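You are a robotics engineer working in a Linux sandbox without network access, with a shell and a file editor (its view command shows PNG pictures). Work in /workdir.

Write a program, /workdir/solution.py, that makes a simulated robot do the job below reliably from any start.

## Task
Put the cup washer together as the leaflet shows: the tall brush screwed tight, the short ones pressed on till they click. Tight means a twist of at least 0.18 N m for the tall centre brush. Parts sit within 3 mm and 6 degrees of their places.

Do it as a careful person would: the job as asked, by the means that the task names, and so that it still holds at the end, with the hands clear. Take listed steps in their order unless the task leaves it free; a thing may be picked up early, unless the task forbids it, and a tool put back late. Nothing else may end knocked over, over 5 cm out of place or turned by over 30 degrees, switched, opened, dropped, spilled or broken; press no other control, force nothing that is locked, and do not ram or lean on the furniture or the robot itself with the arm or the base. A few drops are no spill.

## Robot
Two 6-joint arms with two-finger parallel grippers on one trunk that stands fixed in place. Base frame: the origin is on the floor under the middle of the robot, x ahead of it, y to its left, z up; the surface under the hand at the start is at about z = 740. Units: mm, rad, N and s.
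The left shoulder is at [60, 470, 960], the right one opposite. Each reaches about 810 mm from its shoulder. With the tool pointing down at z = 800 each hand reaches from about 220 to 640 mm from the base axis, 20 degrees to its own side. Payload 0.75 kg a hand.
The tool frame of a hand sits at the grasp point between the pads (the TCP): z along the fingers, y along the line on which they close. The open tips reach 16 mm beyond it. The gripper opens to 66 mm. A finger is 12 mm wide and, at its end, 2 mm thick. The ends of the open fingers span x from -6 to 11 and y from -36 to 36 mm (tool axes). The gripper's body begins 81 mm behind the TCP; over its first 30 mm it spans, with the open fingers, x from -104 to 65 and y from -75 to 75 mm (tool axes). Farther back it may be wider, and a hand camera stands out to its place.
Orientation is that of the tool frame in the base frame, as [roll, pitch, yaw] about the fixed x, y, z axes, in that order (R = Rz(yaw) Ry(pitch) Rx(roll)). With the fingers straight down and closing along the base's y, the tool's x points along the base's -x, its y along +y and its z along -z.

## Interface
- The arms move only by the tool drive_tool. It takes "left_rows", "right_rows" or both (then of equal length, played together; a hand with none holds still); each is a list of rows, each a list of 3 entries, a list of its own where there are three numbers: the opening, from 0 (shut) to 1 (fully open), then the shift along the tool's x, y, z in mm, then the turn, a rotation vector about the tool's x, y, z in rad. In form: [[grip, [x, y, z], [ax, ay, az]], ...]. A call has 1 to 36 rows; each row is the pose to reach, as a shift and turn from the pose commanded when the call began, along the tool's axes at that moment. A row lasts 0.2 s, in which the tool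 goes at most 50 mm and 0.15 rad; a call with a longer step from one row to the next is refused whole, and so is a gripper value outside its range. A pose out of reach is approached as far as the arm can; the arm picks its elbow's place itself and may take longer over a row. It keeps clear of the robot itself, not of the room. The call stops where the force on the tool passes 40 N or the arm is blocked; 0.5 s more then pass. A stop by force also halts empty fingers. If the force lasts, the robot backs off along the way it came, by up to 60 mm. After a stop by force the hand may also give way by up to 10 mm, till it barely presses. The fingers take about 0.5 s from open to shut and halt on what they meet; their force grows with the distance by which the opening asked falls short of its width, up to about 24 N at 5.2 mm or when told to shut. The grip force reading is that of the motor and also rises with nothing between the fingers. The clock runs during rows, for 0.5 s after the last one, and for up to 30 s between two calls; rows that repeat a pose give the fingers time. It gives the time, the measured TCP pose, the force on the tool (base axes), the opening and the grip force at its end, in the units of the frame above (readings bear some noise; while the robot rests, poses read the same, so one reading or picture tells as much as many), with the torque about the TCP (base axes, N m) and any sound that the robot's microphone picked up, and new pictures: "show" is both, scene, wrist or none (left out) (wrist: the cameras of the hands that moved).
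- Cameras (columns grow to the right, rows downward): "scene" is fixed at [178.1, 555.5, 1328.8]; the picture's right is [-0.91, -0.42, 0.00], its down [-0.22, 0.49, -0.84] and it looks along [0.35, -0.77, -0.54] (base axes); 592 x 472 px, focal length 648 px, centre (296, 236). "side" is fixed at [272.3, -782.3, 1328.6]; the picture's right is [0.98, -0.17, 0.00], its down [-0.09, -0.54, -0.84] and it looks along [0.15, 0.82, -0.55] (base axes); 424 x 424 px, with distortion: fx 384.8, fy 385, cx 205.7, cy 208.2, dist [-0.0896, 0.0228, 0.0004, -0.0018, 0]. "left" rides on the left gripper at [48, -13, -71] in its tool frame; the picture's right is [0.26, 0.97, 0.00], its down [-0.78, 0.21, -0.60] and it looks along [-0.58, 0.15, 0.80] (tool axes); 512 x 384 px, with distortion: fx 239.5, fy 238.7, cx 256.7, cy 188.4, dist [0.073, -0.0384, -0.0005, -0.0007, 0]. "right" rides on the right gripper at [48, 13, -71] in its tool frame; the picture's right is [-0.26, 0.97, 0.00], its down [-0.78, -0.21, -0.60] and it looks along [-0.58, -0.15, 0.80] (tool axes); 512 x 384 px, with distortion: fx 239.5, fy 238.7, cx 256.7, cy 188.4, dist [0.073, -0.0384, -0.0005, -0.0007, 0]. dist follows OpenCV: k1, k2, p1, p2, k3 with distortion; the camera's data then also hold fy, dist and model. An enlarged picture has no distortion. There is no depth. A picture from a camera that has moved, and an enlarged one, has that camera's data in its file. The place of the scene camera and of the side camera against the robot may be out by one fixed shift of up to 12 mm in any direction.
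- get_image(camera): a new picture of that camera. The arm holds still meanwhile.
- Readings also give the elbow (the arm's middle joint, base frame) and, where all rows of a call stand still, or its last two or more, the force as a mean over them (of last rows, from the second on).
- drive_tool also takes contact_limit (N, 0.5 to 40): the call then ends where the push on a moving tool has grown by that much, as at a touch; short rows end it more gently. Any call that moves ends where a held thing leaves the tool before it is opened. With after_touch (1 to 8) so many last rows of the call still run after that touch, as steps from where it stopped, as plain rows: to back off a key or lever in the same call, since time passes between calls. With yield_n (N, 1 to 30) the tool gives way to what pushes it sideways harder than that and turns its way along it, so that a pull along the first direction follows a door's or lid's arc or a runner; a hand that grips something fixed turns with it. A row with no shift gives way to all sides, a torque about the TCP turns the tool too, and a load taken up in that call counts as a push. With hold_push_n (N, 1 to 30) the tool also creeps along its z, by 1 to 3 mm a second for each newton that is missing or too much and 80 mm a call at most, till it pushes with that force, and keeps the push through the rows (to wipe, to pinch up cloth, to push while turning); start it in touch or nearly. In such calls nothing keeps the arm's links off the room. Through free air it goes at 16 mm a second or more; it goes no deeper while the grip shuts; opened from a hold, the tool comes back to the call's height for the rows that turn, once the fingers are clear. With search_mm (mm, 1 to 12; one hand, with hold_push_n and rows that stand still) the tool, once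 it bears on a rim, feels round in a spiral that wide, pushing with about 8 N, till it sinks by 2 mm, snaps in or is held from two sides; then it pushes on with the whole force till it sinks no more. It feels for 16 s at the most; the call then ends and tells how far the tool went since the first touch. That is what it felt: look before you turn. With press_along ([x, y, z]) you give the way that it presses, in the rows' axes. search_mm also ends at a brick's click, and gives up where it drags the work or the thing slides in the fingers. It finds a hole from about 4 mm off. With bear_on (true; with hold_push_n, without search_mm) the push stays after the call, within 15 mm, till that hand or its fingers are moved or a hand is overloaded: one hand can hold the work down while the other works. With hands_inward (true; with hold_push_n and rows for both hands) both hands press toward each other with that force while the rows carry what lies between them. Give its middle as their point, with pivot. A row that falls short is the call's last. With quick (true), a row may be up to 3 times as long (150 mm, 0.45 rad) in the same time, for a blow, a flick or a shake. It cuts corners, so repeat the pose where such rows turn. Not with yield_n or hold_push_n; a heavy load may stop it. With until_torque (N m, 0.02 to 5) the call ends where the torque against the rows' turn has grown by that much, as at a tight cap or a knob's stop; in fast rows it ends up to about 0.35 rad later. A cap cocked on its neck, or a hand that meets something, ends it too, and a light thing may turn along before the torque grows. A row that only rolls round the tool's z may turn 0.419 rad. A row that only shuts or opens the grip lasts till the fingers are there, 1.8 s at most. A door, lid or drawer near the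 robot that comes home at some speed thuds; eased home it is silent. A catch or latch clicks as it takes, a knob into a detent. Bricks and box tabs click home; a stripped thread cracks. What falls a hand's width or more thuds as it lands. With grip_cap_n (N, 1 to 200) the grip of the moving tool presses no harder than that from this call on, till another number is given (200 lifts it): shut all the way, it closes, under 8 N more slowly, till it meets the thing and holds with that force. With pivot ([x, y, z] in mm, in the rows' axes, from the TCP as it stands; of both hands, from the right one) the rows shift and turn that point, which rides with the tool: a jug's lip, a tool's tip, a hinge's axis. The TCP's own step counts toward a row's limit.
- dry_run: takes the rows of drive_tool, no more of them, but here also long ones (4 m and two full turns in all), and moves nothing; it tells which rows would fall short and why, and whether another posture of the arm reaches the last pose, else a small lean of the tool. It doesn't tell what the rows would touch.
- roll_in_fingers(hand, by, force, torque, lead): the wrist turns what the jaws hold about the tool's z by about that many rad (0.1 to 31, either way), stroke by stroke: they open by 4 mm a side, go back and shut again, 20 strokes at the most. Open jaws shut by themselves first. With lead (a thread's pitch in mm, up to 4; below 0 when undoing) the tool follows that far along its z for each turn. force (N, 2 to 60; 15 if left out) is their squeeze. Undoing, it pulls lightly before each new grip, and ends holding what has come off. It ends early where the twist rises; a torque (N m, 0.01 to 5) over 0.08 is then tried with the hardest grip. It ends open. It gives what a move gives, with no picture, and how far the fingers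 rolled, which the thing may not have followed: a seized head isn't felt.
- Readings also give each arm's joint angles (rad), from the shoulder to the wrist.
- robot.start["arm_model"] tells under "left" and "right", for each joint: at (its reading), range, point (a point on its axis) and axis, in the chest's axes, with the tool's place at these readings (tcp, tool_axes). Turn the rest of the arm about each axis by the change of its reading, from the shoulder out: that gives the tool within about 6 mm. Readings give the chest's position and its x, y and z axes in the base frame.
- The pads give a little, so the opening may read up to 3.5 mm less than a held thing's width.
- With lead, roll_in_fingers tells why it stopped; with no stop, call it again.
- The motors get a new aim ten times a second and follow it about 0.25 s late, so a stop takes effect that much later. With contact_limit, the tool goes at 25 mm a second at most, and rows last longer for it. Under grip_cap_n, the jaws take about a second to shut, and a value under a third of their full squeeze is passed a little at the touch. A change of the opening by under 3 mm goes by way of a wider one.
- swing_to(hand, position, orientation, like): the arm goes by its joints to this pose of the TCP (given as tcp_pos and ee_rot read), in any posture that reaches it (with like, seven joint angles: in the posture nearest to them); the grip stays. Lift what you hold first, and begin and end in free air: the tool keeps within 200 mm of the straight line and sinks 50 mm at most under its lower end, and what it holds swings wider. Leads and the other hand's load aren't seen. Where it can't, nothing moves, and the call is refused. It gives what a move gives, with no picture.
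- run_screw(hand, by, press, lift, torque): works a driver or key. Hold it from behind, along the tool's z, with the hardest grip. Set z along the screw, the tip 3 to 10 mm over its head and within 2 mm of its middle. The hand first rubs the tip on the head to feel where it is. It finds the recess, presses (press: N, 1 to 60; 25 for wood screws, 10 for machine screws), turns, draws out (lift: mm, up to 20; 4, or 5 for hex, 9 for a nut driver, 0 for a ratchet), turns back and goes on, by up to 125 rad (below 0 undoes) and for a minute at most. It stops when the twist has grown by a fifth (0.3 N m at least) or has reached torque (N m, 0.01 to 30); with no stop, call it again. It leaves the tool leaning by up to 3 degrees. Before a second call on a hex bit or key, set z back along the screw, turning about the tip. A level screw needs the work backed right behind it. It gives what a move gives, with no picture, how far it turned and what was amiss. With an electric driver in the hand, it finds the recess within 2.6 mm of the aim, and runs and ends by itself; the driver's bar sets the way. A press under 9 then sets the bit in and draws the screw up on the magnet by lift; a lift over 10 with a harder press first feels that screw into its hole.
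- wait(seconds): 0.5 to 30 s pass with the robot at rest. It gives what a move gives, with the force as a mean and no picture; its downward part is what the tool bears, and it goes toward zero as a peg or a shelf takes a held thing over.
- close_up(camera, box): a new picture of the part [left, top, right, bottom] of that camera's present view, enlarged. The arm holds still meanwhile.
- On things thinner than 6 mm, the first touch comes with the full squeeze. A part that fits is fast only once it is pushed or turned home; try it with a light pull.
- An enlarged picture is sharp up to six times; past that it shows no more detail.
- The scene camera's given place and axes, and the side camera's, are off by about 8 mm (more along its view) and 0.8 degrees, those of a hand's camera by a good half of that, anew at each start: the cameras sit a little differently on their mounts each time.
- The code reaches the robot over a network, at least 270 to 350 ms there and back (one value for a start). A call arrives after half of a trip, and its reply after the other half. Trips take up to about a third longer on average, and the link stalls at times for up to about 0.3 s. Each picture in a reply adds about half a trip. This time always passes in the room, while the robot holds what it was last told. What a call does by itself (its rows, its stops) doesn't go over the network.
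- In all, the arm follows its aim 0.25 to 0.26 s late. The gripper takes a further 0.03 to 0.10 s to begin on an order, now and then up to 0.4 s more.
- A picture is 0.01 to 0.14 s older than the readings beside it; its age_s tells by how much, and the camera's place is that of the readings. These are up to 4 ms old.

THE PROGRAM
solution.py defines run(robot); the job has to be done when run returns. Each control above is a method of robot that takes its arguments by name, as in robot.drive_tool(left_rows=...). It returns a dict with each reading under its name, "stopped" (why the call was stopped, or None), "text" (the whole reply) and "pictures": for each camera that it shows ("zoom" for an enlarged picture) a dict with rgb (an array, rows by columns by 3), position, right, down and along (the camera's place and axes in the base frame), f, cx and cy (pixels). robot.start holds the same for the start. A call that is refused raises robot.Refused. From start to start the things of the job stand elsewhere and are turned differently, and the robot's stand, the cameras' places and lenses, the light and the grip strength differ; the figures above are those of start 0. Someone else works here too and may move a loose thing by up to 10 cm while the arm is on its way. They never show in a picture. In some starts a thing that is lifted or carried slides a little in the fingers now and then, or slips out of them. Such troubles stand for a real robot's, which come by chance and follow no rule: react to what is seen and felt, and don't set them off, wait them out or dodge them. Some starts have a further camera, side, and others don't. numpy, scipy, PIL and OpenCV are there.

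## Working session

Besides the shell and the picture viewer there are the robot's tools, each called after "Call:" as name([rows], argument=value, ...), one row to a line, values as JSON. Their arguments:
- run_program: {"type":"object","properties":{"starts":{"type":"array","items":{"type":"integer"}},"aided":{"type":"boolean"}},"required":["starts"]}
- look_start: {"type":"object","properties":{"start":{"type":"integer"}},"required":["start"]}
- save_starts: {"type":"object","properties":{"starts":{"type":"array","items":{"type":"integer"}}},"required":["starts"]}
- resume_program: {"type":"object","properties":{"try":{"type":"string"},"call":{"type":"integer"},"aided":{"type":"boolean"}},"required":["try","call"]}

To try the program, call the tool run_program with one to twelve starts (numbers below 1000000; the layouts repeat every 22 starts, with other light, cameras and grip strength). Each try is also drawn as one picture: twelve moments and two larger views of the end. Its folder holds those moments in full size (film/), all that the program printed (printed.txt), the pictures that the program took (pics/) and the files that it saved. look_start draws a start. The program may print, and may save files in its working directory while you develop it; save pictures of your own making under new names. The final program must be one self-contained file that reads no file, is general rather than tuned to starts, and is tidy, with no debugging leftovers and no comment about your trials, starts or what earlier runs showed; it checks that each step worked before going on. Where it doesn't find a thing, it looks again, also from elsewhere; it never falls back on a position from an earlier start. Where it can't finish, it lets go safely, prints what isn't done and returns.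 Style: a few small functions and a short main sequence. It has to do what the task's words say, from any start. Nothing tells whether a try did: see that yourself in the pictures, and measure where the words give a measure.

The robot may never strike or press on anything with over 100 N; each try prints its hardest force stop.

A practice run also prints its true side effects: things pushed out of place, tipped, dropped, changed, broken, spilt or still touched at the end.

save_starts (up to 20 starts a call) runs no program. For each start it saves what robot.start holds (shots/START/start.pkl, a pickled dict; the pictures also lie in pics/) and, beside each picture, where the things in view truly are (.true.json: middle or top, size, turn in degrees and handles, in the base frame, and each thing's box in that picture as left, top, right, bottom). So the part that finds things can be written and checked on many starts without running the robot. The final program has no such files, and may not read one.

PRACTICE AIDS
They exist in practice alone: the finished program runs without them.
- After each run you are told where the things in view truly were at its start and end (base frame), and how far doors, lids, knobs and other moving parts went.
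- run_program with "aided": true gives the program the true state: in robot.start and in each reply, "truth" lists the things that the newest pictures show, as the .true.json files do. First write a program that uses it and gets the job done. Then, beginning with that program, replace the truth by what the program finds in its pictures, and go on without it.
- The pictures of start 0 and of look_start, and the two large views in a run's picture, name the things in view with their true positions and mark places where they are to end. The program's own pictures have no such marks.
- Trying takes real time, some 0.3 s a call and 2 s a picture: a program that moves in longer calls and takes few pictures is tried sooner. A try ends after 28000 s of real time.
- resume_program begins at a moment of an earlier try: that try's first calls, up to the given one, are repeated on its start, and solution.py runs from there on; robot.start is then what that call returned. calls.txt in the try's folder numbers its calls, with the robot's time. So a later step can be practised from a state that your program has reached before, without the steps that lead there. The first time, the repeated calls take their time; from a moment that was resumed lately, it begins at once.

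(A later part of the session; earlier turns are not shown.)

View /workdir/tmp/a.png

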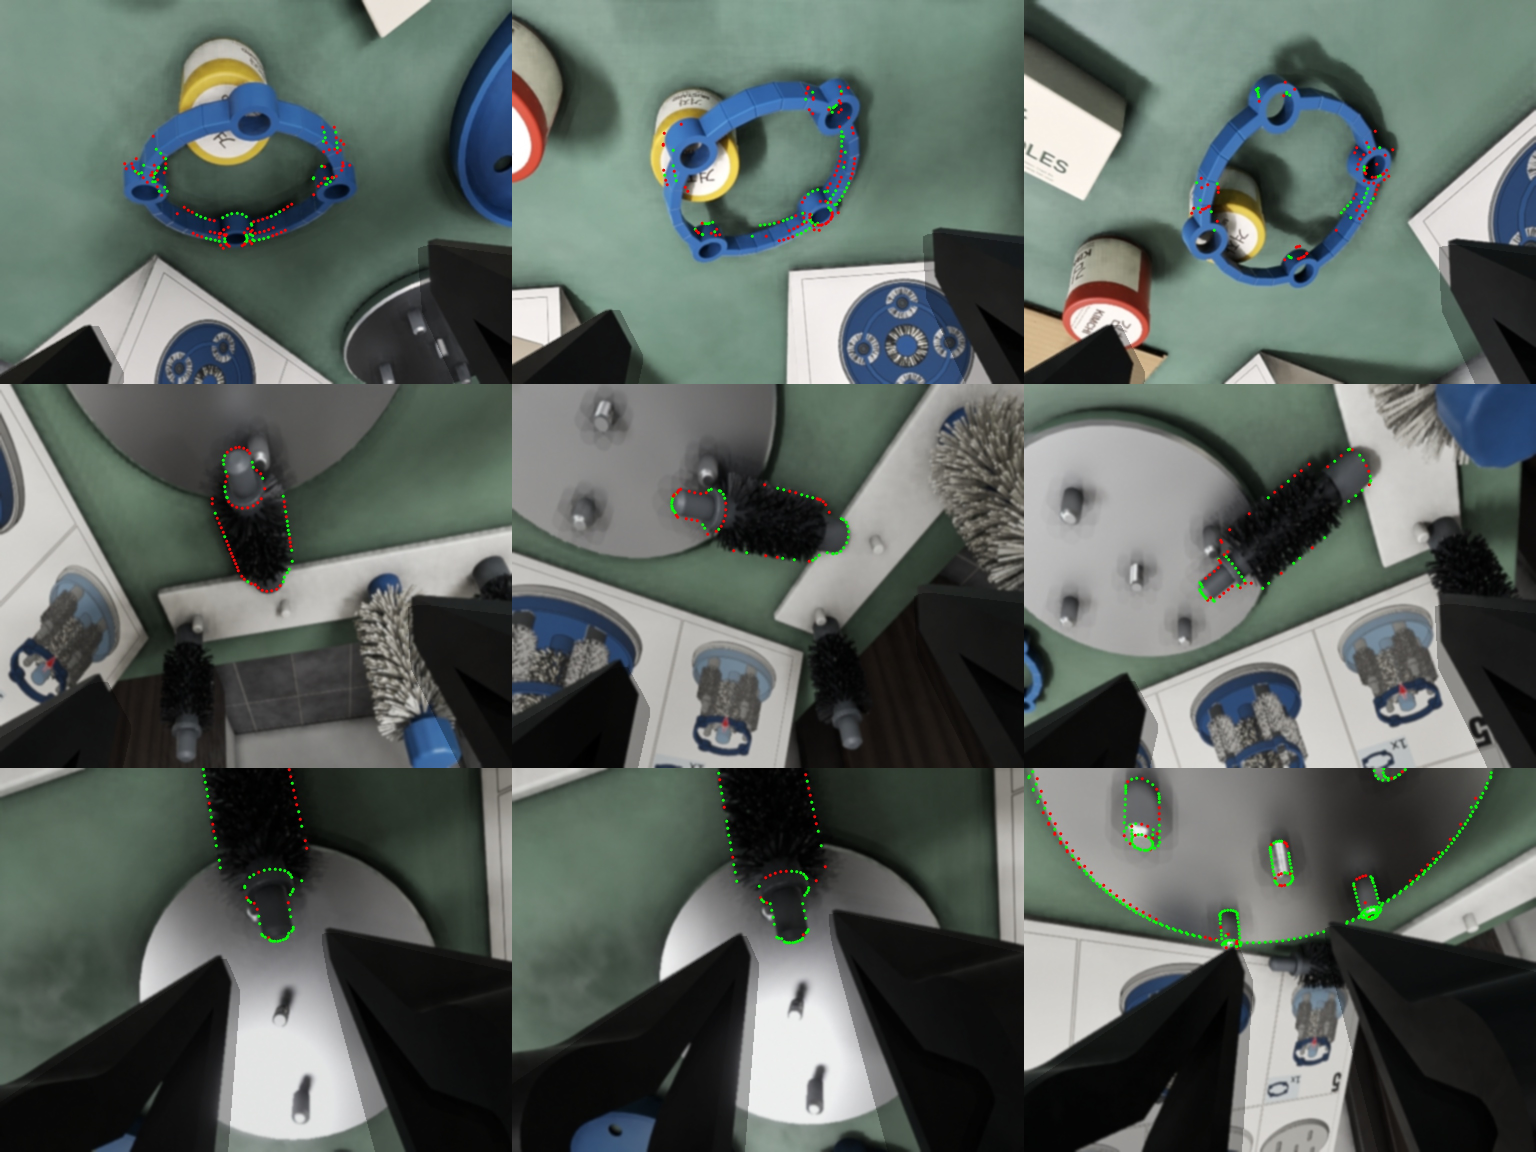

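```bash
cd /workdir && cat dev/p1_arm.py
```

```text
"""Assemble the cup washer: pan, tall brush, four short brushes, tie ring."""
from collections import namedtuple
from functools import lru_cache
from itertools import product

import cv2
import numpy as np
from numpy.linalg import inv, norm
from scipy import ndimage
from scipy.spatial.transform import Rotation

TABLE = 740.0
X, Y, Z = np.eye(3)


class Trouble(Exception):
    """A step that cannot be carried out."""


# ---------------------------------------------------------------- geometry

def rot(vector):
    return cv2.Rodrigues(np.asarray(vector, float))[0]


def pose(point, axes=np.eye(3)):
    T = np.eye(4)
    T[:3, :3], T[:3, 3] = axes, point
    return T


def twist(T):
    return np.r_[T[:3, 3], cv2.Rodrigues(T[:3, :3].copy())[0][:, 0]]


def nudge(x):
    return pose(x[:3], rot(x[3:]))


def spin(angle):
    return pose(0, rot(angle * Z))


def raised(T, height):
    return pose(height * Z) @ T


def apply(T, points):
    return points @ T[:3, :3].T + T[:3, 3]


def lean(heading, tilt, roll=0.0):
    """Tool axes with the fingers tilted from straight down toward a heading."""
    return rot(heading * Z) @ rot((np.pi - tilt) * Y) @ rot(roll * Z)


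class Unknown:
    """Corrections that the pictures determine, with their expected spread."""

    def __init__(self, spread):
        self.spread = np.array(spread, float)
        self.x = np.zeros(len(spread))


# -------------------------------------------------------------------- arms

AXES = np.array([Z, Y, Y, Z, Y, Z])
LINKS = np.array([0 * Z, [59.5, 0, 300], 300 * Z, 0 * Z, 0 * Z, 199.7 * Z])
STIFFNESS = np.array([100, 300, 400, 60, 110, 14])  # N m per rad


class Arm(Unknown):
    """One arm; its unknowns are joint offsets, joint flex and the camera's seat."""

    def __init__(self, robot, name):
        super().__init__([.03, .02, .03, .05, .04, .05] + [.02, .03, .1, .1] + [4] * 3 + [.006] * 3)
        self.robot, self.name, self.reply, self.grip = robot, name, robot.start, 1.0
        self.shoulder = np.add(robot.start["arm_model"][name]["point"][1], robot.start["chest position"])
        self.side = np.sign(self.shoulder[1])
        self.mount = pose([48, -13 * self.side, -71], rot((np.pi / 2 - .26 * self.side) * Z) @ rot(-.64 * X))
        self.command, self.heard = self.joints(), ""

    def chain(self, q):
        """The tool's pose, and how it moves (m/rad) as each joint turns."""
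        R, points, axes = np.eye(3), [self.shoulder], []
        for axis, link, angle in zip(AXES, LINKS, q):
            R = R @ rot(axis * angle)
            axes.append(R @ axis)
            points.append(points[-1] + R @ link)
        return pose(points[-1], R), np.cross(axes, points[-1] - points[:-1]) / 1000

    def solve(self, T):
        """Joint angles for a pose; out of reach, the elbow stays all but straight."""
        wrist = apply(T, -LINKS[5]) - self.shoulder
        upper, fore, crook = norm(LINKS[1]), norm(LINKS[2]), np.arctan2(*LINKS[1, ::2])
        bend = np.arccos(np.clip((wrist @ wrist - upper**2 - fore**2) / (2 * upper * fore), -1, .98))
        waist = np.arctan2(wrist[1], wrist[0])
        lift = np.arctan2(norm(wrist[:2]), wrist[2]) - np.arctan2(fore * np.sin(bend), upper + fore * np.cos(bend))
        M = (rot(waist * Z) @ rot((lift + bend) * Y)).T @ T[:3, :3]
        return np.array([waist, lift - crook, bend + crook, np.arctan2(M[1, 2], M[0, 2]),
                         np.arccos(np.clip(M[2, 2], -1, 1)), np.arctan2(M[2, 1], -M[2, 0])])

    def reaches(self, T):
        q = self.solve(T)
        return np.all((q > [-2.5, -.8, .52, -2.2, .25, -2.85]) & (q < [2.5, 1.16, 2.6, 2.2, 2.08, 2.85]))

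    def reading(self):
        turn = Rotation.from_euler("xyz", self.reply[self.name + "_ee_rot"])
        return pose(self.reply[self.name + "_tcp_pos"], turn.as_matrix())

    def joints(self):
        return self.solve(self.reading())

    def width(self):
        return self.reply[self.name + "_width"]

    def error(self, q, x):
        return x[:6] + np.r_[0, x[6:10], 0] * (-self.chain(q)[1][:, 2] - [0, .5, .3, 0, 0, 0])

    def eye(self, q, x):
        return self.chain(q + self.error(q, x))[0] @ self.mount @ nudge(x[10:])

    def hand(self):
        q = self.joints()
        return self.chain(q + self.error(q, self.x))[0]

    def aim(self, T):
        """The joint readings at which the hand truly has this pose."""
        q = self.solve(T)
        return q - self.error(q - self.x[:6], self.x)

    def heading(self, point):
        return np.arctan2(point[1] - self.shoulder[1], point[0] - self.shoulder[0])

    def slack(self, q):
        """Sag of each joint under its command, and the half width of its friction band."""
        lever = -self.chain(q)[1][:, 2]
        load = np.array([1, lever[1] - lever[2], lever[2] - lever[4], lever[4]])
        sag = [0, load @ [-1, 61, 48, 18], 22 * load[2], 23 * lever[3], 23 * lever[4], 0]
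        return np.array(sag) / 1000, np.array([2.3, load @ [10, 29, 17, 2], 5, 2.5, 3, 2.5]) / 1000

    def send(self, path, **options):
        for part in np.array_split(path, -(-len(path) // 20)):
            base = inv(self.chain(self.command)[0])
            steps = [twist(base @ self.chain(q)[0]).tolist() for q in part]
            rows = [[self.grip, step[:3], step[3:]] for step in steps]
            self.reply = self.robot.drive_tool(**{self.name + "_rows": rows}, **options)
            self.heard += self.reply["text"].partition("heard:")[2]
            self.command = part[-1]
            if self.reply["stopped"] or "out of reach" in self.reply["text"]:
                self.command = self.joints()
                return False
        return True

    def way(self, start, end, step):
        """Poses from one to another, on an arc about the shoulder."""
        first, last = self.solve(start), self.solve(end)
        a, b = (complex(*(M[:2, 3] - self.shoulder[:2])) for M in (start, end))
        count = int(max(norm((end - start)[:3, 3]) / step, np.abs(last - first).sum() / .125))
        for s in np.linspace(0, 1, count + 2):
            arc = a * (b / a)**s + complex(*self.shoulder[:2])
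            point = arc.real, arc.imag, start[2, 3] + s * (end - start)[2, 3]
            yield pose(point, self.chain(first + s * (last - first))[0][:3, :3])

    def move(self, T, step=30.0, bias=0.0):
        """Go to a pose, each joint led by its friction, and rest there unstrained."""
        way, path = [self.aim(M) for M in self.way(self.hand(), T, step)], []
        for before, q in zip(way, way[1:]):
            sag, friction = self.slack(q)
            lead = friction * np.clip((q - before) * (len(way) - 1) / .0015, -1, 1)**3 - sag + bias
            path += [q + lead] if path else [before + lead, q + lead]
        return self.send(path + [path[-1], q - sag + bias])

    def go(self, T, step=30.0):
        if not (self.move(T, step) or self.move(T, step / 3)):
            raise Trouble(f"the {self.name} arm is held up")

    def feel(self, T, back, distances, give=5.0):
        """Near a pose in small steps from the side `back`; how far short the hand stays."""
        bias = 0
        for distance in distances:
            goal = pose(distance * back) @ T
            free = self.move(goal, 3, bias)
            short = (self.hand() - T)[:3, 3] @ back
            if not free or short - distance > give:
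                break
            if short - distance < 3:
                bias += .5 * (self.aim(goal) - self.joints())
        return short

    def strain(self, force):
        """How far beyond their places the joints are to be sent for the hand to exert a force."""
        return self.chain(self.joints())[1] @ force / STIFFNESS

    def easy(self):
        """The command under which the arm stays where it is and exerts nothing."""
        return self.joints() - self.slack(self.joints())[0]

    def press(self, newtons):
        """Bear straight down, and go on doing so more lightly."""
        strain = self.strain(-newtons * Z)
        strain += self.slack(self.joints())[1] * np.tanh(strain / .004)
        self.send([self.easy() + share * strain for share in (.3, .55, .75, .9, 1, 1, 1, .6)])

    def swing(self, T):
        q = self.aim(T)
        q -= self.slack(q)[0]
        goal = self.chain(q)[0]
        like = np.insert(q * np.where(AXES[:, 2], -self.side, 1), 2, 0)
        self.reply = self.robot.swing_to(hand=self.name, position=goal[:3, 3].tolist(), like=like.tolist(),
                                         orientation=Rotation.from_matrix(goal[:3, :3]).as_euler("xyz").tolist())
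        self.command = q

    def jaws(self, width, **options):
        self.grip = width / 66
        self.send([self.command] * 2, **options)

    def rest_pose(self):
        point = self.shoulder + [300, 20 * self.side, 100]
        return pose(point, lean(self.heading(point), .2))

    def leaning(self, point, angle):
        """A turn that leans the tool away from the shoulder, which lengthens the reach."""
        return rot(-angle * rot(self.heading(point) * Z) @ Y)

    def aloft(self, T, height):
        """The pose lifted to at least a height, and leaned about a point below it as far as the reach needs."""
        pivot = np.r_[T[:2, 3], max(T[2, 3], height) - 120]
        poses = [pose(pivot, self.leaning(pivot, angle)) @ pose(120 * Z, T[:3, :3]) for angle in np.arange(0, .7, .02)]
        return next((M for M in poses if self.solve(M)[2] > .5), poses[-1])

    def viewpoint(self, point, swerve, tilt, roll, nearest):
        """A pose above all the parts from which the camera sees a point past the fingers."""
        for angle, distance in product(np.arange(0, 1, .06), range(nearest, nearest + 200, 15)):
            R = self.leaning(point, angle) @ lean(self.heading(point) + self.side * swerve, tilt, self.side * roll)
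            T = pose(point - R @ apply(self.mount, distance * np.array([0, -.4, .917])), R)
            if apply(T, hand_points(66))[:, 2].min() > TABLE + 195 and self.reaches(T):
                return T
```

```bash
cd /workdir && cat dev/p2_see.py
```

```text
# ------------------------------------------------------------------- parts

NOTHING, BLUE, METAL, DARK, DARK_BRISTLE, PALE_BRISTLE, HOLE = range(7)
NAMES = {"foot": "foot", "pan": "splash pan", "tall": "tall brush", "short": "short brush", "ring": "tie ring"}
PINS = np.array([[54, 0], [0, 54], [-54, 0], [0, -54]])

# Each part is a set of upright tubes: x, y, inner radius, outer radius, bottom, top, material.
SHAPES = {kind: np.array(tubes, float) for kind, tubes in {
    "foot": [(0, 0, 0, 85, 13.5, 14, METAL), (0, 0, 0, 83, 13.6, 16, METAL), (0, 0, 0, 3.8, 16, 32.5, METAL)]
    + [(*p, 0, 5, 16, 35, METAL) for p in PINS] + [(*p, 0, 3, 30, 37, METAL) for p in PINS],
    "pan": [(0, 0, 76, 80, 0, 18, BLUE), (0, 0, 0, 76, 0, 4, BLUE)] + [(*p, 0, 6, 0, 4, HOLE) for p in [*PINS, (0, 0)]],
    "ring": [(0, 0, 50.8, 56.8, 0, 12, BLUE)]
    + [(*p, 7.5, 11.5, 0, 12, BLUE) for p in PINS] + [(*p, 0, 7.5, 0, 12, HOLE) for p in PINS],
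    "tall": [(0, 0, 0, 12, 0, 20, BLUE), (0, 0, 0, 26, 18, 120, PALE_BRISTLE),
             (0, 0, 0, 13.7, 125, 145.5, BLUE), (0, 0, 0, 12.2, 140, 147, BLUE)],
    "short": [(0, 0, 0, 11, 0, 24, DARK), (0, 0, 0, 18.5, 24, 88, DARK_BRISTLE), (0, 0, 0, 10, 92, 96, DARK),
              (0, 0, 0, 6.5, 96, 113.3, DARK), (0, 0, 0, 3.8, 110, 116, DARK)],
}.items()}

# How far a part may be from where it is first taken to be: along and about its x, y and z.
FLAT = 20, 20, .3, .003, .003, .2
UPRIGHT = 20, 20, 6, .005, .005, .01
ANYHOW = 20, 20, 20, .2, .2, .2
SETTLED = 3, 3, .5, .003, .003, .01
IN_HAND = (2, 2, 2, .02, .02, .02), (1, 1, 1, .003, .003, .003)


class Part(Unknown):
    """A part; its unknowns are how it is shifted and turned from where it was taken to be."""

    def __init__(self, kind, T, spread=FLAT, tubes=None):
        self.kind, self.tubes = kind, SHAPES[kind] if tubes is None else tubes
        self.put(T, spread)

    def put(self, T, spread):
        super().__init__(spread)
        self.guess = T

    @property
    def T(self):
        return self.guess @ nudge(self.x)

    @property
    def middle(self):
        return apply(self.T, self.tubes[:, 5].max() / 2 * Z)

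    @property
    def lying(self):
        return self.T[2, 2] < .8

    @property
    def radius(self):
        return (norm(self.tubes[:, :2], axis=1) + self.tubes[:, 3]).max()

    def rims(self):
        """Points round the ends of its tubes, in its own frame."""
        return np.array([[x + r * np.cos(a), y + r * np.sin(a), z] for x, y, _, r, *ends, _ in self.tubes
                         for z in ends for a in np.arange(0, 6.2, min(1, 12 / r))])

    def distance(self, points):
        """How far each point is from the part, its hollows counted as solid."""
        p = apply(inv(self.T), points)[..., None, :]
        x, y, _, radius, low, high, _ = self.tubes.T
        return np.maximum(np.hypot(p[..., 0] - x, p[..., 1] - y) - radius, np.maximum(low - p[..., 2], p[..., 2] - high)).min(-1)

    def gap(self, points):
        """How far each point is from the part, as seen from above."""
        spine = apply(self.T, np.linspace(.15, .85, 4)[:, None] * self.tubes[:, 5].max() * Z)
        return norm(points[..., None, :2] - spine[:, :2], axis=-1).min(-1) - self.radius


def finger_points(width, side):
    """Points on one finger, in the tool frame."""
    z = np.linspace(16, -81, 13)
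    rear, front, depth = (np.interp(-z, [-16, 0, 45, 81], sizes)
                          for sizes in ([-6, -7, -14, -20], [6, 8, 17, 22], [2, 9, 33, 42]))
    return np.vstack([np.c_[x, side * (width / 2 + y), z] for x in (rear, 0 * z, front) for y in (0 * z, depth / 2, depth)])


@lru_cache
def hand_points(width):
    """Points on the fingers, the gripper's body with its camera, and the wrist."""
    body = product(np.linspace(-104, 70, 13), np.linspace(-75, 75, 11), (-78, -115))
    wrist = product((-45, 0, 45), (-45, 0, 45), (-150, -190, -230))
    return np.vstack([finger_points(width, -1), finger_points(width, 1), *body, *wrist])


def tube_span(origin, rays, radius):
    a = (rays[..., :2]**2).sum(-1) + 1e-12
    b = (origin * rays[..., :2]).sum(-1)
    square = b * b - a * ((origin**2).sum(-1) - radius**2)
    root = np.sqrt(np.where(square > 0, square, np.nan))
    return (-b - root) / a, (-b + root) / a


def cast(origin, rays, parts):
    """Depth and material of the first part that each ray meets."""
    depth, material = np.full(len(rays), np.inf), np.zeros(len(rays), int)
    for part in parts:
        tubes, o, d = part.tubes, apply(inv(part.T), origin), (rays @ part.T[:3, :3])[:, None]
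        ends = (tubes[:, 4:6].T[:, None] - o[2]) / (d[..., 2] + 1e-12)
        enter, leave = tube_span(o[:2] - tubes[:, :2], d, tubes[:, 3])
        enter, leave = np.maximum(enter, ends.min(0)), np.minimum(leave, ends.max(0))
        bore_in, bore_out = tube_span(o[:2] - tubes[:, :2], d, tubes[:, 2])
        hit = np.where((bore_in < enter) & (enter < bore_out), bore_out, enter)
        for k in np.flatnonzero(tubes[:, 6] == HOLE):
            hit = np.where((enter[:, [k]] - 1e-6 < hit) & (hit < leave[:, [k]]), leave[:, [k]], hit)
        hit = np.where((0 < hit) & (hit < leave - 1e-6), hit, np.inf)
        material = np.where(hit.min(1) < depth, tubes[hit.argmin(1), 6].astype(int), material)
        depth = np.minimum(depth, hit.min(1))
    return depth, material


def outline(part, view):
    """Points on a part's rims and flanks, in its own frame, and the edges' directions there."""
    eye, rows = apply(inv(part.T), view.T[:3, 3]), []
    for x, y, inner, outer, low, high, material in part.tubes:
        step = np.clip(5 * norm(eye - [x, y, high]) / view.f, outer / 20, outer / 3)
        for r, z in product({inner, outer} - {0}, (low, high)):
            a = np.arange(0, 2 * np.pi, step / r)
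            rows.append(np.c_[x + r * np.cos(a), y + r * np.sin(a), z + 0 * a, -np.sin(a), np.cos(a), 0 * a])
        away = np.hypot(eye[0] - x, eye[1] - y)
        for side in (-1, 1) if away > outer and material != HOLE else ():
            a = np.arctan2(eye[1] - y, eye[0] - x) + side * np.arccos(outer / away)
            rows += [[x + outer * np.cos(a), y + outer * np.sin(a), z, *Z] for z in np.arange(low, high - 2, 1.5 * step)]
    return np.hsplit(np.vstack(rows), 2)


# ---------------------------------------------------------------- pictures

Edges = namedtuple("Edges", "points pixels normal strength share sought", defaults=(None,) * 3)


def sample(image, pixels):
    flat = pixels.astype(np.float32).reshape(len(pixels), -1, 2)
    return np.float32(cv2.remap(image, flat, None, cv2.INTER_LINEAR)).reshape(pixels.shape[:-1] + image.shape[2:])


def shades(rgb):
    """How blue, how green (the table), how light a grey and how dark a colour is, each from 0 to 1."""
    r, g, b = np.moveaxis(np.log(rgb + np.float32(4)), -1, 0)
    light, tinge = (r + g + b) / 3, g - (r + b) / 2
    blue = np.clip((b - r - tinge - .15) / .25, 0, 1)
    green = np.clip((np.minimum(tinge, g - r) - .06) / .08, 0, 1) * (1 - blue)
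    grey = 1 - blue - green
    return blue, green, grey * np.clip((light - 3.3) / .3, 0, 1), grey * np.clip((4.9 - light) / 1.4, 0, 1)


class View(Unknown):
    """A hand camera's picture, optionally enlarged about a ball in space."""

    def __init__(self, arm, centre=None, radius=0):
        super().__init__([.4] * 3 + [.0015] * 3)
        self.arm, self.q, self.edges = arm, arm.joints(), {}
        self.place()
        self.sway = np.array([twist(self.back @ arm.eye(self.q, arm.x + d)) for d in np.diag(arm.spread / 10)]).T
        self.sway /= arm.spread / 10
        picture = arm.robot.close_up(camera=arm.name, box=self.box(centre, radius))["pictures"]["zoom"]
        self.f, self.centre = picture["f"], np.array([picture["cx"], picture["cy"]]) - .5
        self.rgb = cv2.GaussianBlur(np.array(picture["rgb"], np.uint8), (0, 0), .8)
        self.open = np.ones(self.rgb.shape[:2], np.uint8)
        for side in (-1, 1):
            corners = apply(inv(arm.mount @ nudge(arm.x[10:])), finger_points(arm.width(), side))
            cv2.fillConvexPoly(self.open, cv2.convexHull(np.int32(self.pixels(corners))), 0)
        self.open = cv2.erode(self.open, np.ones((9, 9)))

    def box(self, centre, radius):
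        lens = self.arm.robot.start["pictures"][self.arm.name]
        size = np.array(lens["rgb"].shape[1::-1])
        if centre is None:
            return [0, 0, *size.tolist()]
        x, y, z = apply(self.back, centre)
        half = size / 2 * np.clip(2 * radius * lens["f"] / z / size[1], .25, 1)
        middle = np.clip(np.array([x, y]) / z * lens["f"] + size / 2, half, size - half)
        return np.r_[middle - half, middle + half].round().tolist()

    def place(self):
        self.T = self.arm.eye(self.q, self.arm.x) @ nudge(self.x)
        self.back = inv(self.T)

    def pixels(self, points):
        return points[..., :2] / np.maximum(points[..., 2:], 3) * self.f + self.centre

    def rays(self, pixels):
        return np.c_[(pixels - self.centre) / self.f, np.ones(len(pixels))] @ self.T[:3, :3].T

    def shades_at(self, points):
        """The shades seen toward points in space, and whether each point is in sight."""
        pixels = self.pixels(apply(self.back, points))
        return shades(sample(self.rgb, pixels)), sample(self.open, pixels)


def visible_edges(view, part, parts, creases):
    """Outline points in sight: their pixels, outward normals, and the materials before and behind."""
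    points, along = outline(part, view)
    seen = apply(view.back @ part.T, points)
    pixels = view.pixels(seen)
    normal = (view.pixels(apply(view.back @ part.T, points + .01 * along)) - pixels)[:, ::-1] * [1, -1] + 1e-12
    normal /= norm(normal, axis=1)[:, None]
    hair = normal * .05 * view.f / seen[:, 2:]
    (near, fore), (far, back) = (cast(view.T[:3, 3], view.rays(pixels + s * hair), parts) for s in (-1, 1))
    flip = far < near
    normal[flip] *= -1
    fore, back = np.where(flip, [back, fore], [fore, back])
    sharp = np.where(fore == back, creases & (fore < DARK), (fore <= DARK) | (fore == DARK_BRISTLE) & (back < DARK))
    keep = (np.abs(np.minimum(near, far) - seen[:, 2]) < 4) & sharp & (sample(view.open, pixels) > 0)
    return [a[keep] for a in (points, pixels, normal, fore, back)]


def likeness(rgb, fore, back):
    """How well the colours 3 px before and behind each step of a line suit an edge's materials."""
    blue, green, grey, dark = shades(rgb)
    inner, outer, neutral = np.s_[:, :-6], np.s_[:, 6:], 1 - blue - green
    change = np.log((rgb[inner] + 4) / (rgb[outer] + 4))
    fore, back = fore[:, None], back[:, None]
    return np.select(
        [(fore == BLUE) & (back == BLUE), fore == BLUE, fore == DARK_BRISTLE, back == BLUE,
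         (fore == METAL) & (back == NOTHING), back == DARK_BRISTLE, fore == DARK],
        [blue[inner] * blue[outer], (blue[inner] - blue[outer]) * np.maximum(green + grey, back > BLUE)[outer],
         dark[inner] - dark[outer], blue[outer] - blue[inner], green[outer] - green[inner],
         neutral[inner] * np.minimum(2 * change.mean(2), 1),
         np.minimum(neutral, (210 - rgb[..., 1]) / 80)[inner] * np.minimum(2 * norm(change, axis=2), 1)],
        neutral[inner])


def match(view, part, parts, reach):
    """Seek the part's edges in a picture, up to reach (mm) from where they are expected."""
    points, pixels, normal, fore, back = visible_edges(view, part, parts, reach <= 3)
    view.edges.pop(part, None)
    if len(points) < 8:
        return
    span = max(2, reach * view.f / norm(part.middle - view.T[:3, 3]))
    steps = np.arange(-int(span) - 4, int(span) + 5)
    line = pixels[:, None] + steps[:, None] * normal[:, None]
    rgb = sum(sample(view.rgb, line + normal[:, None, ::-1] * [s, -s]) for s in (-1.5, 0, 1.5)) / 3
    sight = sample(view.open, line)
    fits = likeness(rgb, fore, back) * sight[:, :-6] * sight[:, 6:]
    slope = norm(rgb[:, 2:] - rgb[:, :-2], axis=2)
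    left, peak, right = slope[:, 1:-3], slope[:, 2:-2], slope[:, 3:-1]
    score = fits * (fits > .25) * (peak >= left) * (peak > right) * (peak > 4) * np.sqrt(peak)
    best = np.arange(len(line)), (score * np.exp(-.5 * (steps[3:-3] / span)**2)).argmax(1)
    shift = steps[3:-3] + .5 * (right - left) / np.maximum(2 * peak - left - right, 1e-6)
    share = (fore != back) * np.where(fore == DARK_BRISTLE, .5, 1)
    edges = points, pixels + shift[best][:, None] * normal, normal, score[best], share
    view.edges[part] = Edges(*(a[score[best] > 0] for a in edges), share.sum())


def misfit(view, part):
    """Pixel errors of the matched edges, and how they change with the arm, the view and the part."""
    points, pixels, normal = view.edges[part][:3]
    M = view.back @ part.T
    seen = apply(M, points)
    pull = np.c_[normal, -(normal * seen[:, :2]).sum(1) / seen[:, 2]] * view.f / seen[:, 2:]
    by_view, local = -np.c_[pull, np.cross(seen, pull)], pull @ M[:3, :3]
    slopes = {view.arm: by_view @ view.sway, view: by_view, part: np.c_[local, np.cross(points, local)]}
    return ((view.pixels(seen) - pixels) * normal).sum(1), slopes


def adjust(tolerances, free):
    """One robust least-squares step on the free unknowns; tolerances gives each view's, in pixels."""
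    ends = np.cumsum([len(u.x) for u in free])
    slots = {u: np.arange(end - len(u.x), end) for u, end in zip(free, ends)}
    x, spread = np.concatenate([u.x for u in free]), np.concatenate([u.spread for u in free])
    prior = 1 / (spread**2 + x**2 / 9)
    H, g = np.diag(prior), prior * x
    for view, tolerance in tolerances.items():
        for part in view.edges:
            error, slopes = misfit(view, part)
            used = [u for u in slopes if u in slots]
            if used:
                J, at = np.hstack([slopes[u] for u in used]), np.concatenate([slots[u] for u in used])
                weight = (30 if view.edges[part].strength is None else .25) / (tolerance + error**2 / tolerance)**2
                H[np.ix_(at, at)] += J.T @ (J * weight[:, None])
                g[at] += J.T @ (weight * error)
    step = np.linalg.solve(H, -g)
    for u in free:
        u.x += step[slots[u]]
    for view in tolerances:
        view.place()


def fit(views, parts, others=(), reaches=(8, 5, 3, 1.5), also=(), earlier=()):
    """Draw parts, and any further unknowns, onto their edges in the views."""
    for reach in reaches:
        for view, part in product(views, parts):
            match(view, part, [*parts, *others], reach)
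        for share in (1, .6, .35):
            tolerances = {view: max(.5, share * reach * view.f / 250) for view in views}
            adjust({**dict.fromkeys(earlier, .5), **tolerances}, [*parts, *also])


def support(views, part):
    """The share of a part's outline that the views bear out."""
    hits, asked = 2, 10
    for view in (view for view in views if part in view.edges):
        error = misfit(view, part)[0] * norm(part.middle - view.T[:3, 3]) / view.f
        hits, asked = hits + np.exp(-error**2 / 2) @ view.edges[part].share, asked + view.edges[part].sought
    return hits / asked


# ----------------------------------------------------------- finding things

CELL = 4
GRID = np.mgrid[160:840:CELL, -520:400:CELL, 0:1][..., 0].transpose(1, 2, 0) + TABLE * Z


def lookup(table_map, points):
    cells = np.rint((points - GRID[0, 0])[..., :2] / CELL).astype(int).clip(0, np.subtract(table_map.shape, 1))
    return table_map[cells[..., 0], cells[..., 1]]


def overhead(views, height):
    """Mean shades that the views see at a height over each cell of the table, and how many see it."""
    total, count = 0, 0
    for view in views:
        seen, sight = view.shades_at(GRID + height * Z)
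        total, count = total + seen * sight, count + np.float32(sight)
    return np.float32(total / np.maximum(count, 1)), count


def band_mean(image, known, inner, outer, unseen):
    """The image's mean over a ring about each cell; cells out of sight count as the unseen value."""
    r = CELL * np.hypot(*np.mgrid[-26:27, -26:27])
    kernel = np.float32((inner <= r) & (r <= outer))
    return cv2.filter2D(np.where(known, image, np.float32(unseen)), -1, kernel / kernel.sum())


def spot_flat(views, kind):
    """The likeliest place of the foot, the pan or the ring, and its score from 0 to 1."""
    (blue, green, _, _), count = overhead(views, {"foot": 15, "pan": 12, "ring": 8}[kind])
    known = count > 0
    if kind == "foot":
        score = (1 - band_mean(blue + green, known, 0, 80, .7))**4 * band_mean(blue + green, known, 90, 104, .2)
    elif kind == "pan":
        score = band_mean(blue, known, 0, 78, .3) - band_mean(1 - green, known, 86, 100, .5) / 2
    else:
        score = band_mean(blue, known, 50, 58, .2) - band_mean(1 - green, known, 0, 38, .5)
    return GRID[np.unravel_index(score.argmax(), score.shape)], score.max()


def scan(views):
    """The shades in layers of 8 mm over the table, and each cell's height above which the table shows through."""
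    layers, counts = zip(*(overhead(views, height) for height in range(0, 176, 8)))
    clear = [ndimage.binary_opening(green * count > np.minimum(1.5, .4 + count / 4), iterations=2)
             for (_, green, _, _), count in zip(layers, counts)]
    return np.stack(layers, 1), 8.0 * (~np.maximum.accumulate(clear)).sum(0)


def spot_brushes(volume, relief, kind):
    """Likely poses of a kind of brush: first standing, then lying."""
    blue, green, _, dark = volume
    body, blue = (ndimage.gaussian_filter(v, (0, 1.3, 1.3)) for v in (dark if kind == "short" else 1 - blue - green, blue))
    mark = body**3 if kind == "short" else blue
    mark = np.maximum(mark - ndimage.gaussian_filter(mark, (0, 7, 7)), 0)
    on_table = ndimage.distance_transform_edt(relief > 0) * CELL < 40
    length, radius = SHAPES[kind][:, [5, 3]].max(0)
    marked = (-.2, 0, .2) if kind == "short" else (-.43, .43, .43)
    lying = [pose((radius + 35 * np.cos(tilt)) * Z, rot(heading * Z) @ rot(tilt * Y))
             for heading in np.arange(24) * np.pi / 12 for tilt in (1.25, 1.57)]

    def along(volume, T, shares):
        steps = np.rint(apply(T, np.outer(shares, length * Z)) / [-CELL, -CELL, 8]).astype(int)
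        return np.prod([np.roll(volume[z], (x, y), (0, 1)) + .05 for x, y, z in steps], 0)

    for poses in ([pose((length / 2 + 4) * Z)], lying):
        scores = np.array([on_table * along(body, T, (-.2, .2)) * along(mark, T, marked) for T in poses])
        for _ in range(9 if kind == "short" else 3):
            k, *cell = np.unravel_index(scores.argmax(), scores.shape)
            T = pose(GRID[tuple(cell)]) @ poses[k] @ pose(-length / 2 * Z)
            yield T
            scores[:, Part(kind, T).gap(GRID) < 12] = 0


def contrast(views, kind, poses):
    """For each pose of a brush, how much more like it the pictures are just within its outline than just outside."""
    tubes, length = SHAPES[kind], SHAPES[kind][:, 5].max()
    pairs = [(z, z, side * r * (1 - d), side * r * (1 + d), material) for *_, r, low, high, material in tubes
             for z, side, d in product(np.linspace(low + 4, high - 3, 4), (-1, 1), (.25, .5)) if high - low > 10]
    pairs += [(z + inward * d, z - inward * d, t, t, tubes[0, 6])
              for (z, inward), d, t in product(((0, 1), (length, -1)), (3, 6), (-3, 3))]
    z, t, material = np.hsplit(np.array(pairs), [2, 4])
    origin, axis, total, count = poses[:, None, None, :3, 3], poses[:, None, None, :3, 2], 0, 10
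    for view in views:
        ray = origin + axis * length / 2 - view.T[:3, 3]
        across = np.cross(axis, ray) / norm(ray, axis=-1, keepdims=True)
        sine = norm(across, axis=-1, keepdims=True)
        (blue, green, _, dark), sight = view.shades_at(origin + axis * z[..., None] + across / sine * t[..., None])
        like = np.select([material == BLUE, material == DARK_BRISTLE, material == DARK],
                         [blue, dark, np.minimum(1 - blue - green, .5 + dark)], 1 - blue - green)
        weight = sight.min(-1) * sine[..., 0, 0]**3
        total, count = total + (like @ [1, -1] * weight).sum(1), count + weight.sum(1)
    return total / count


def sift(views, kind, T):
    """The pose near T at which a lying brush stands out best, by a narrowing random search."""
    half, chance = pose(SHAPES[kind][:, 5].max() / 2 * Z), np.random.default_rng(0)
    best = [T @ half] * 10
    for spread in np.outer(np.geomspace(9, .7, 12), [1, 1, 1, .03, .03, 0]):
        poses = np.array([*best, *(M @ nudge(chance.normal(0, spread)) for M in best for _ in range(20))])
        scores = contrast(views, kind, poses @ inv(half)) * (poses[:, 2, 3] > TABLE + 17)
        best = poses[scores.argsort()[-10:]]
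    x, y, z = best[-1][:3, 2]
    return pose(best[-1][:3, 3], lean(np.arctan2(y, x), np.arccos(-z))) @ inv(half)


def find_turn(views, part, others):
    """The part turned about its axis to where its holes or pins match the pictures best."""
    angles, scores = np.linspace(0, np.pi / 2, 18, endpoint=False), np.zeros(18)
    for view in [view for view in views if view.edges.pop(part, None)]:
        for k, angle in enumerate(angles):
            turned = Part(part.kind, part.T @ spin(angle), FLAT, part.tubes)
            match(view, turned, [turned, *others], 3)
            if turned in view.edges:
                edges = view.edges.pop(turned)
                scores[k] += edges.strength[norm(edges.points[:, None, :2] - PINS, axis=2).min(1) < 12].sum()
    phase = np.angle(np.maximum(scores - scores.mean(), 0) @ np.exp(4j * angles))
    return Part(part.kind, part.T @ spin(phase / 4), part.spread, part.tubes)


def calibrate(arms, views):
    """Learn the arms' errors from how the pan and the ring appear in many views."""
    marks = []
    for kind in ("pan", "ring"):
        spots = {view: place for view in views for place, score in [spot_flat([view], kind)] if score > .55}
        if spots:
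            marks.append(Part(kind, pose(np.median(list(spots.values()), 0)), [50, 50, .3, .003, .003, .2]))
        for view, place in spots.items():
            pixel = view.pixels(apply(view.back, place + 10 * Z))
            view.edges[marks[-1]] = Edges(np.array([10 * Z] * 2), np.array([pixel] * 2), np.eye(2))
    for tolerance in (40, 30, 20, 12, 8, 6, 6):
        adjust(dict.fromkeys(views, tolerance), marks + arms)
    fit(views, marks, reaches=(12, 8, 5), also=arms + views)
    marks = [find_turn(views, mark, ()) for mark in marks]
    fit(views, marks, also=arms + views)
    marks += find_flat(views, "foot", SHAPES["foot"], marks)
    fit(views, marks, reaches=(4, 3, 1.5), also=arms + views)


def find_flat(views, kind, tubes, others):
    """The foot with all that is on it, the pan or the ring, as a list of one part or none."""
    place, _ = spot_flat(views, "pan" if kind == "foot" and BLUE in tubes[:, 6] else kind)
    for spread in (FLAT, ANYHOW):
        part = Part(kind, pose(place), spread, tubes)
        fit(views, [part], others, (14, 10, 6))
        T = find_turn(views, part, others).T
        turned = [Part(kind, T @ spin(k * np.pi / 2), spread, tubes) for k in range(4 if DARK in tubes[:, 6] else 1)]
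        for part in turned:
            fit(views, [part], others)
        part = max(turned, key=lambda part: support(views, part))
        if support(views, part) > .25:
            return [part]
    return []


def find_brushes(views, kind, count, guesses, others):
    """The brushes whose outlines the views bear out best."""
    found, end_for_end = {}, pose(SHAPES[kind][:, 5].max() * Z, rot(np.pi * X))
    for T in guesses:
        sure = [part for part in found if found[part] > .32]
        if len(sure) == count:
            break
        for M in [T] if T[2, 2] > .8 else [T, T @ end_for_end]:
            part = Part(kind, M, UPRIGHT) if T[2, 2] > .8 else Part(kind, sift(views, kind, M), ANYHOW)
            fit(views, [part], [*others, *sure], (3, 2, 1.5) if part.lying else (12, 8, 5, 3, 1.5))
            score, rivals = support(views, part), [other for other in found if other.distance(part.middle) < 12]
            if score > max([.22, *map(found.get, rivals)]) and all(other.distance(part.middle) > 2 for other in others):
                found = {other: found[other] for other in found if other not in rivals} | {part: score}
    return sorted(found, key=found.get, reverse=True)[:count]
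```

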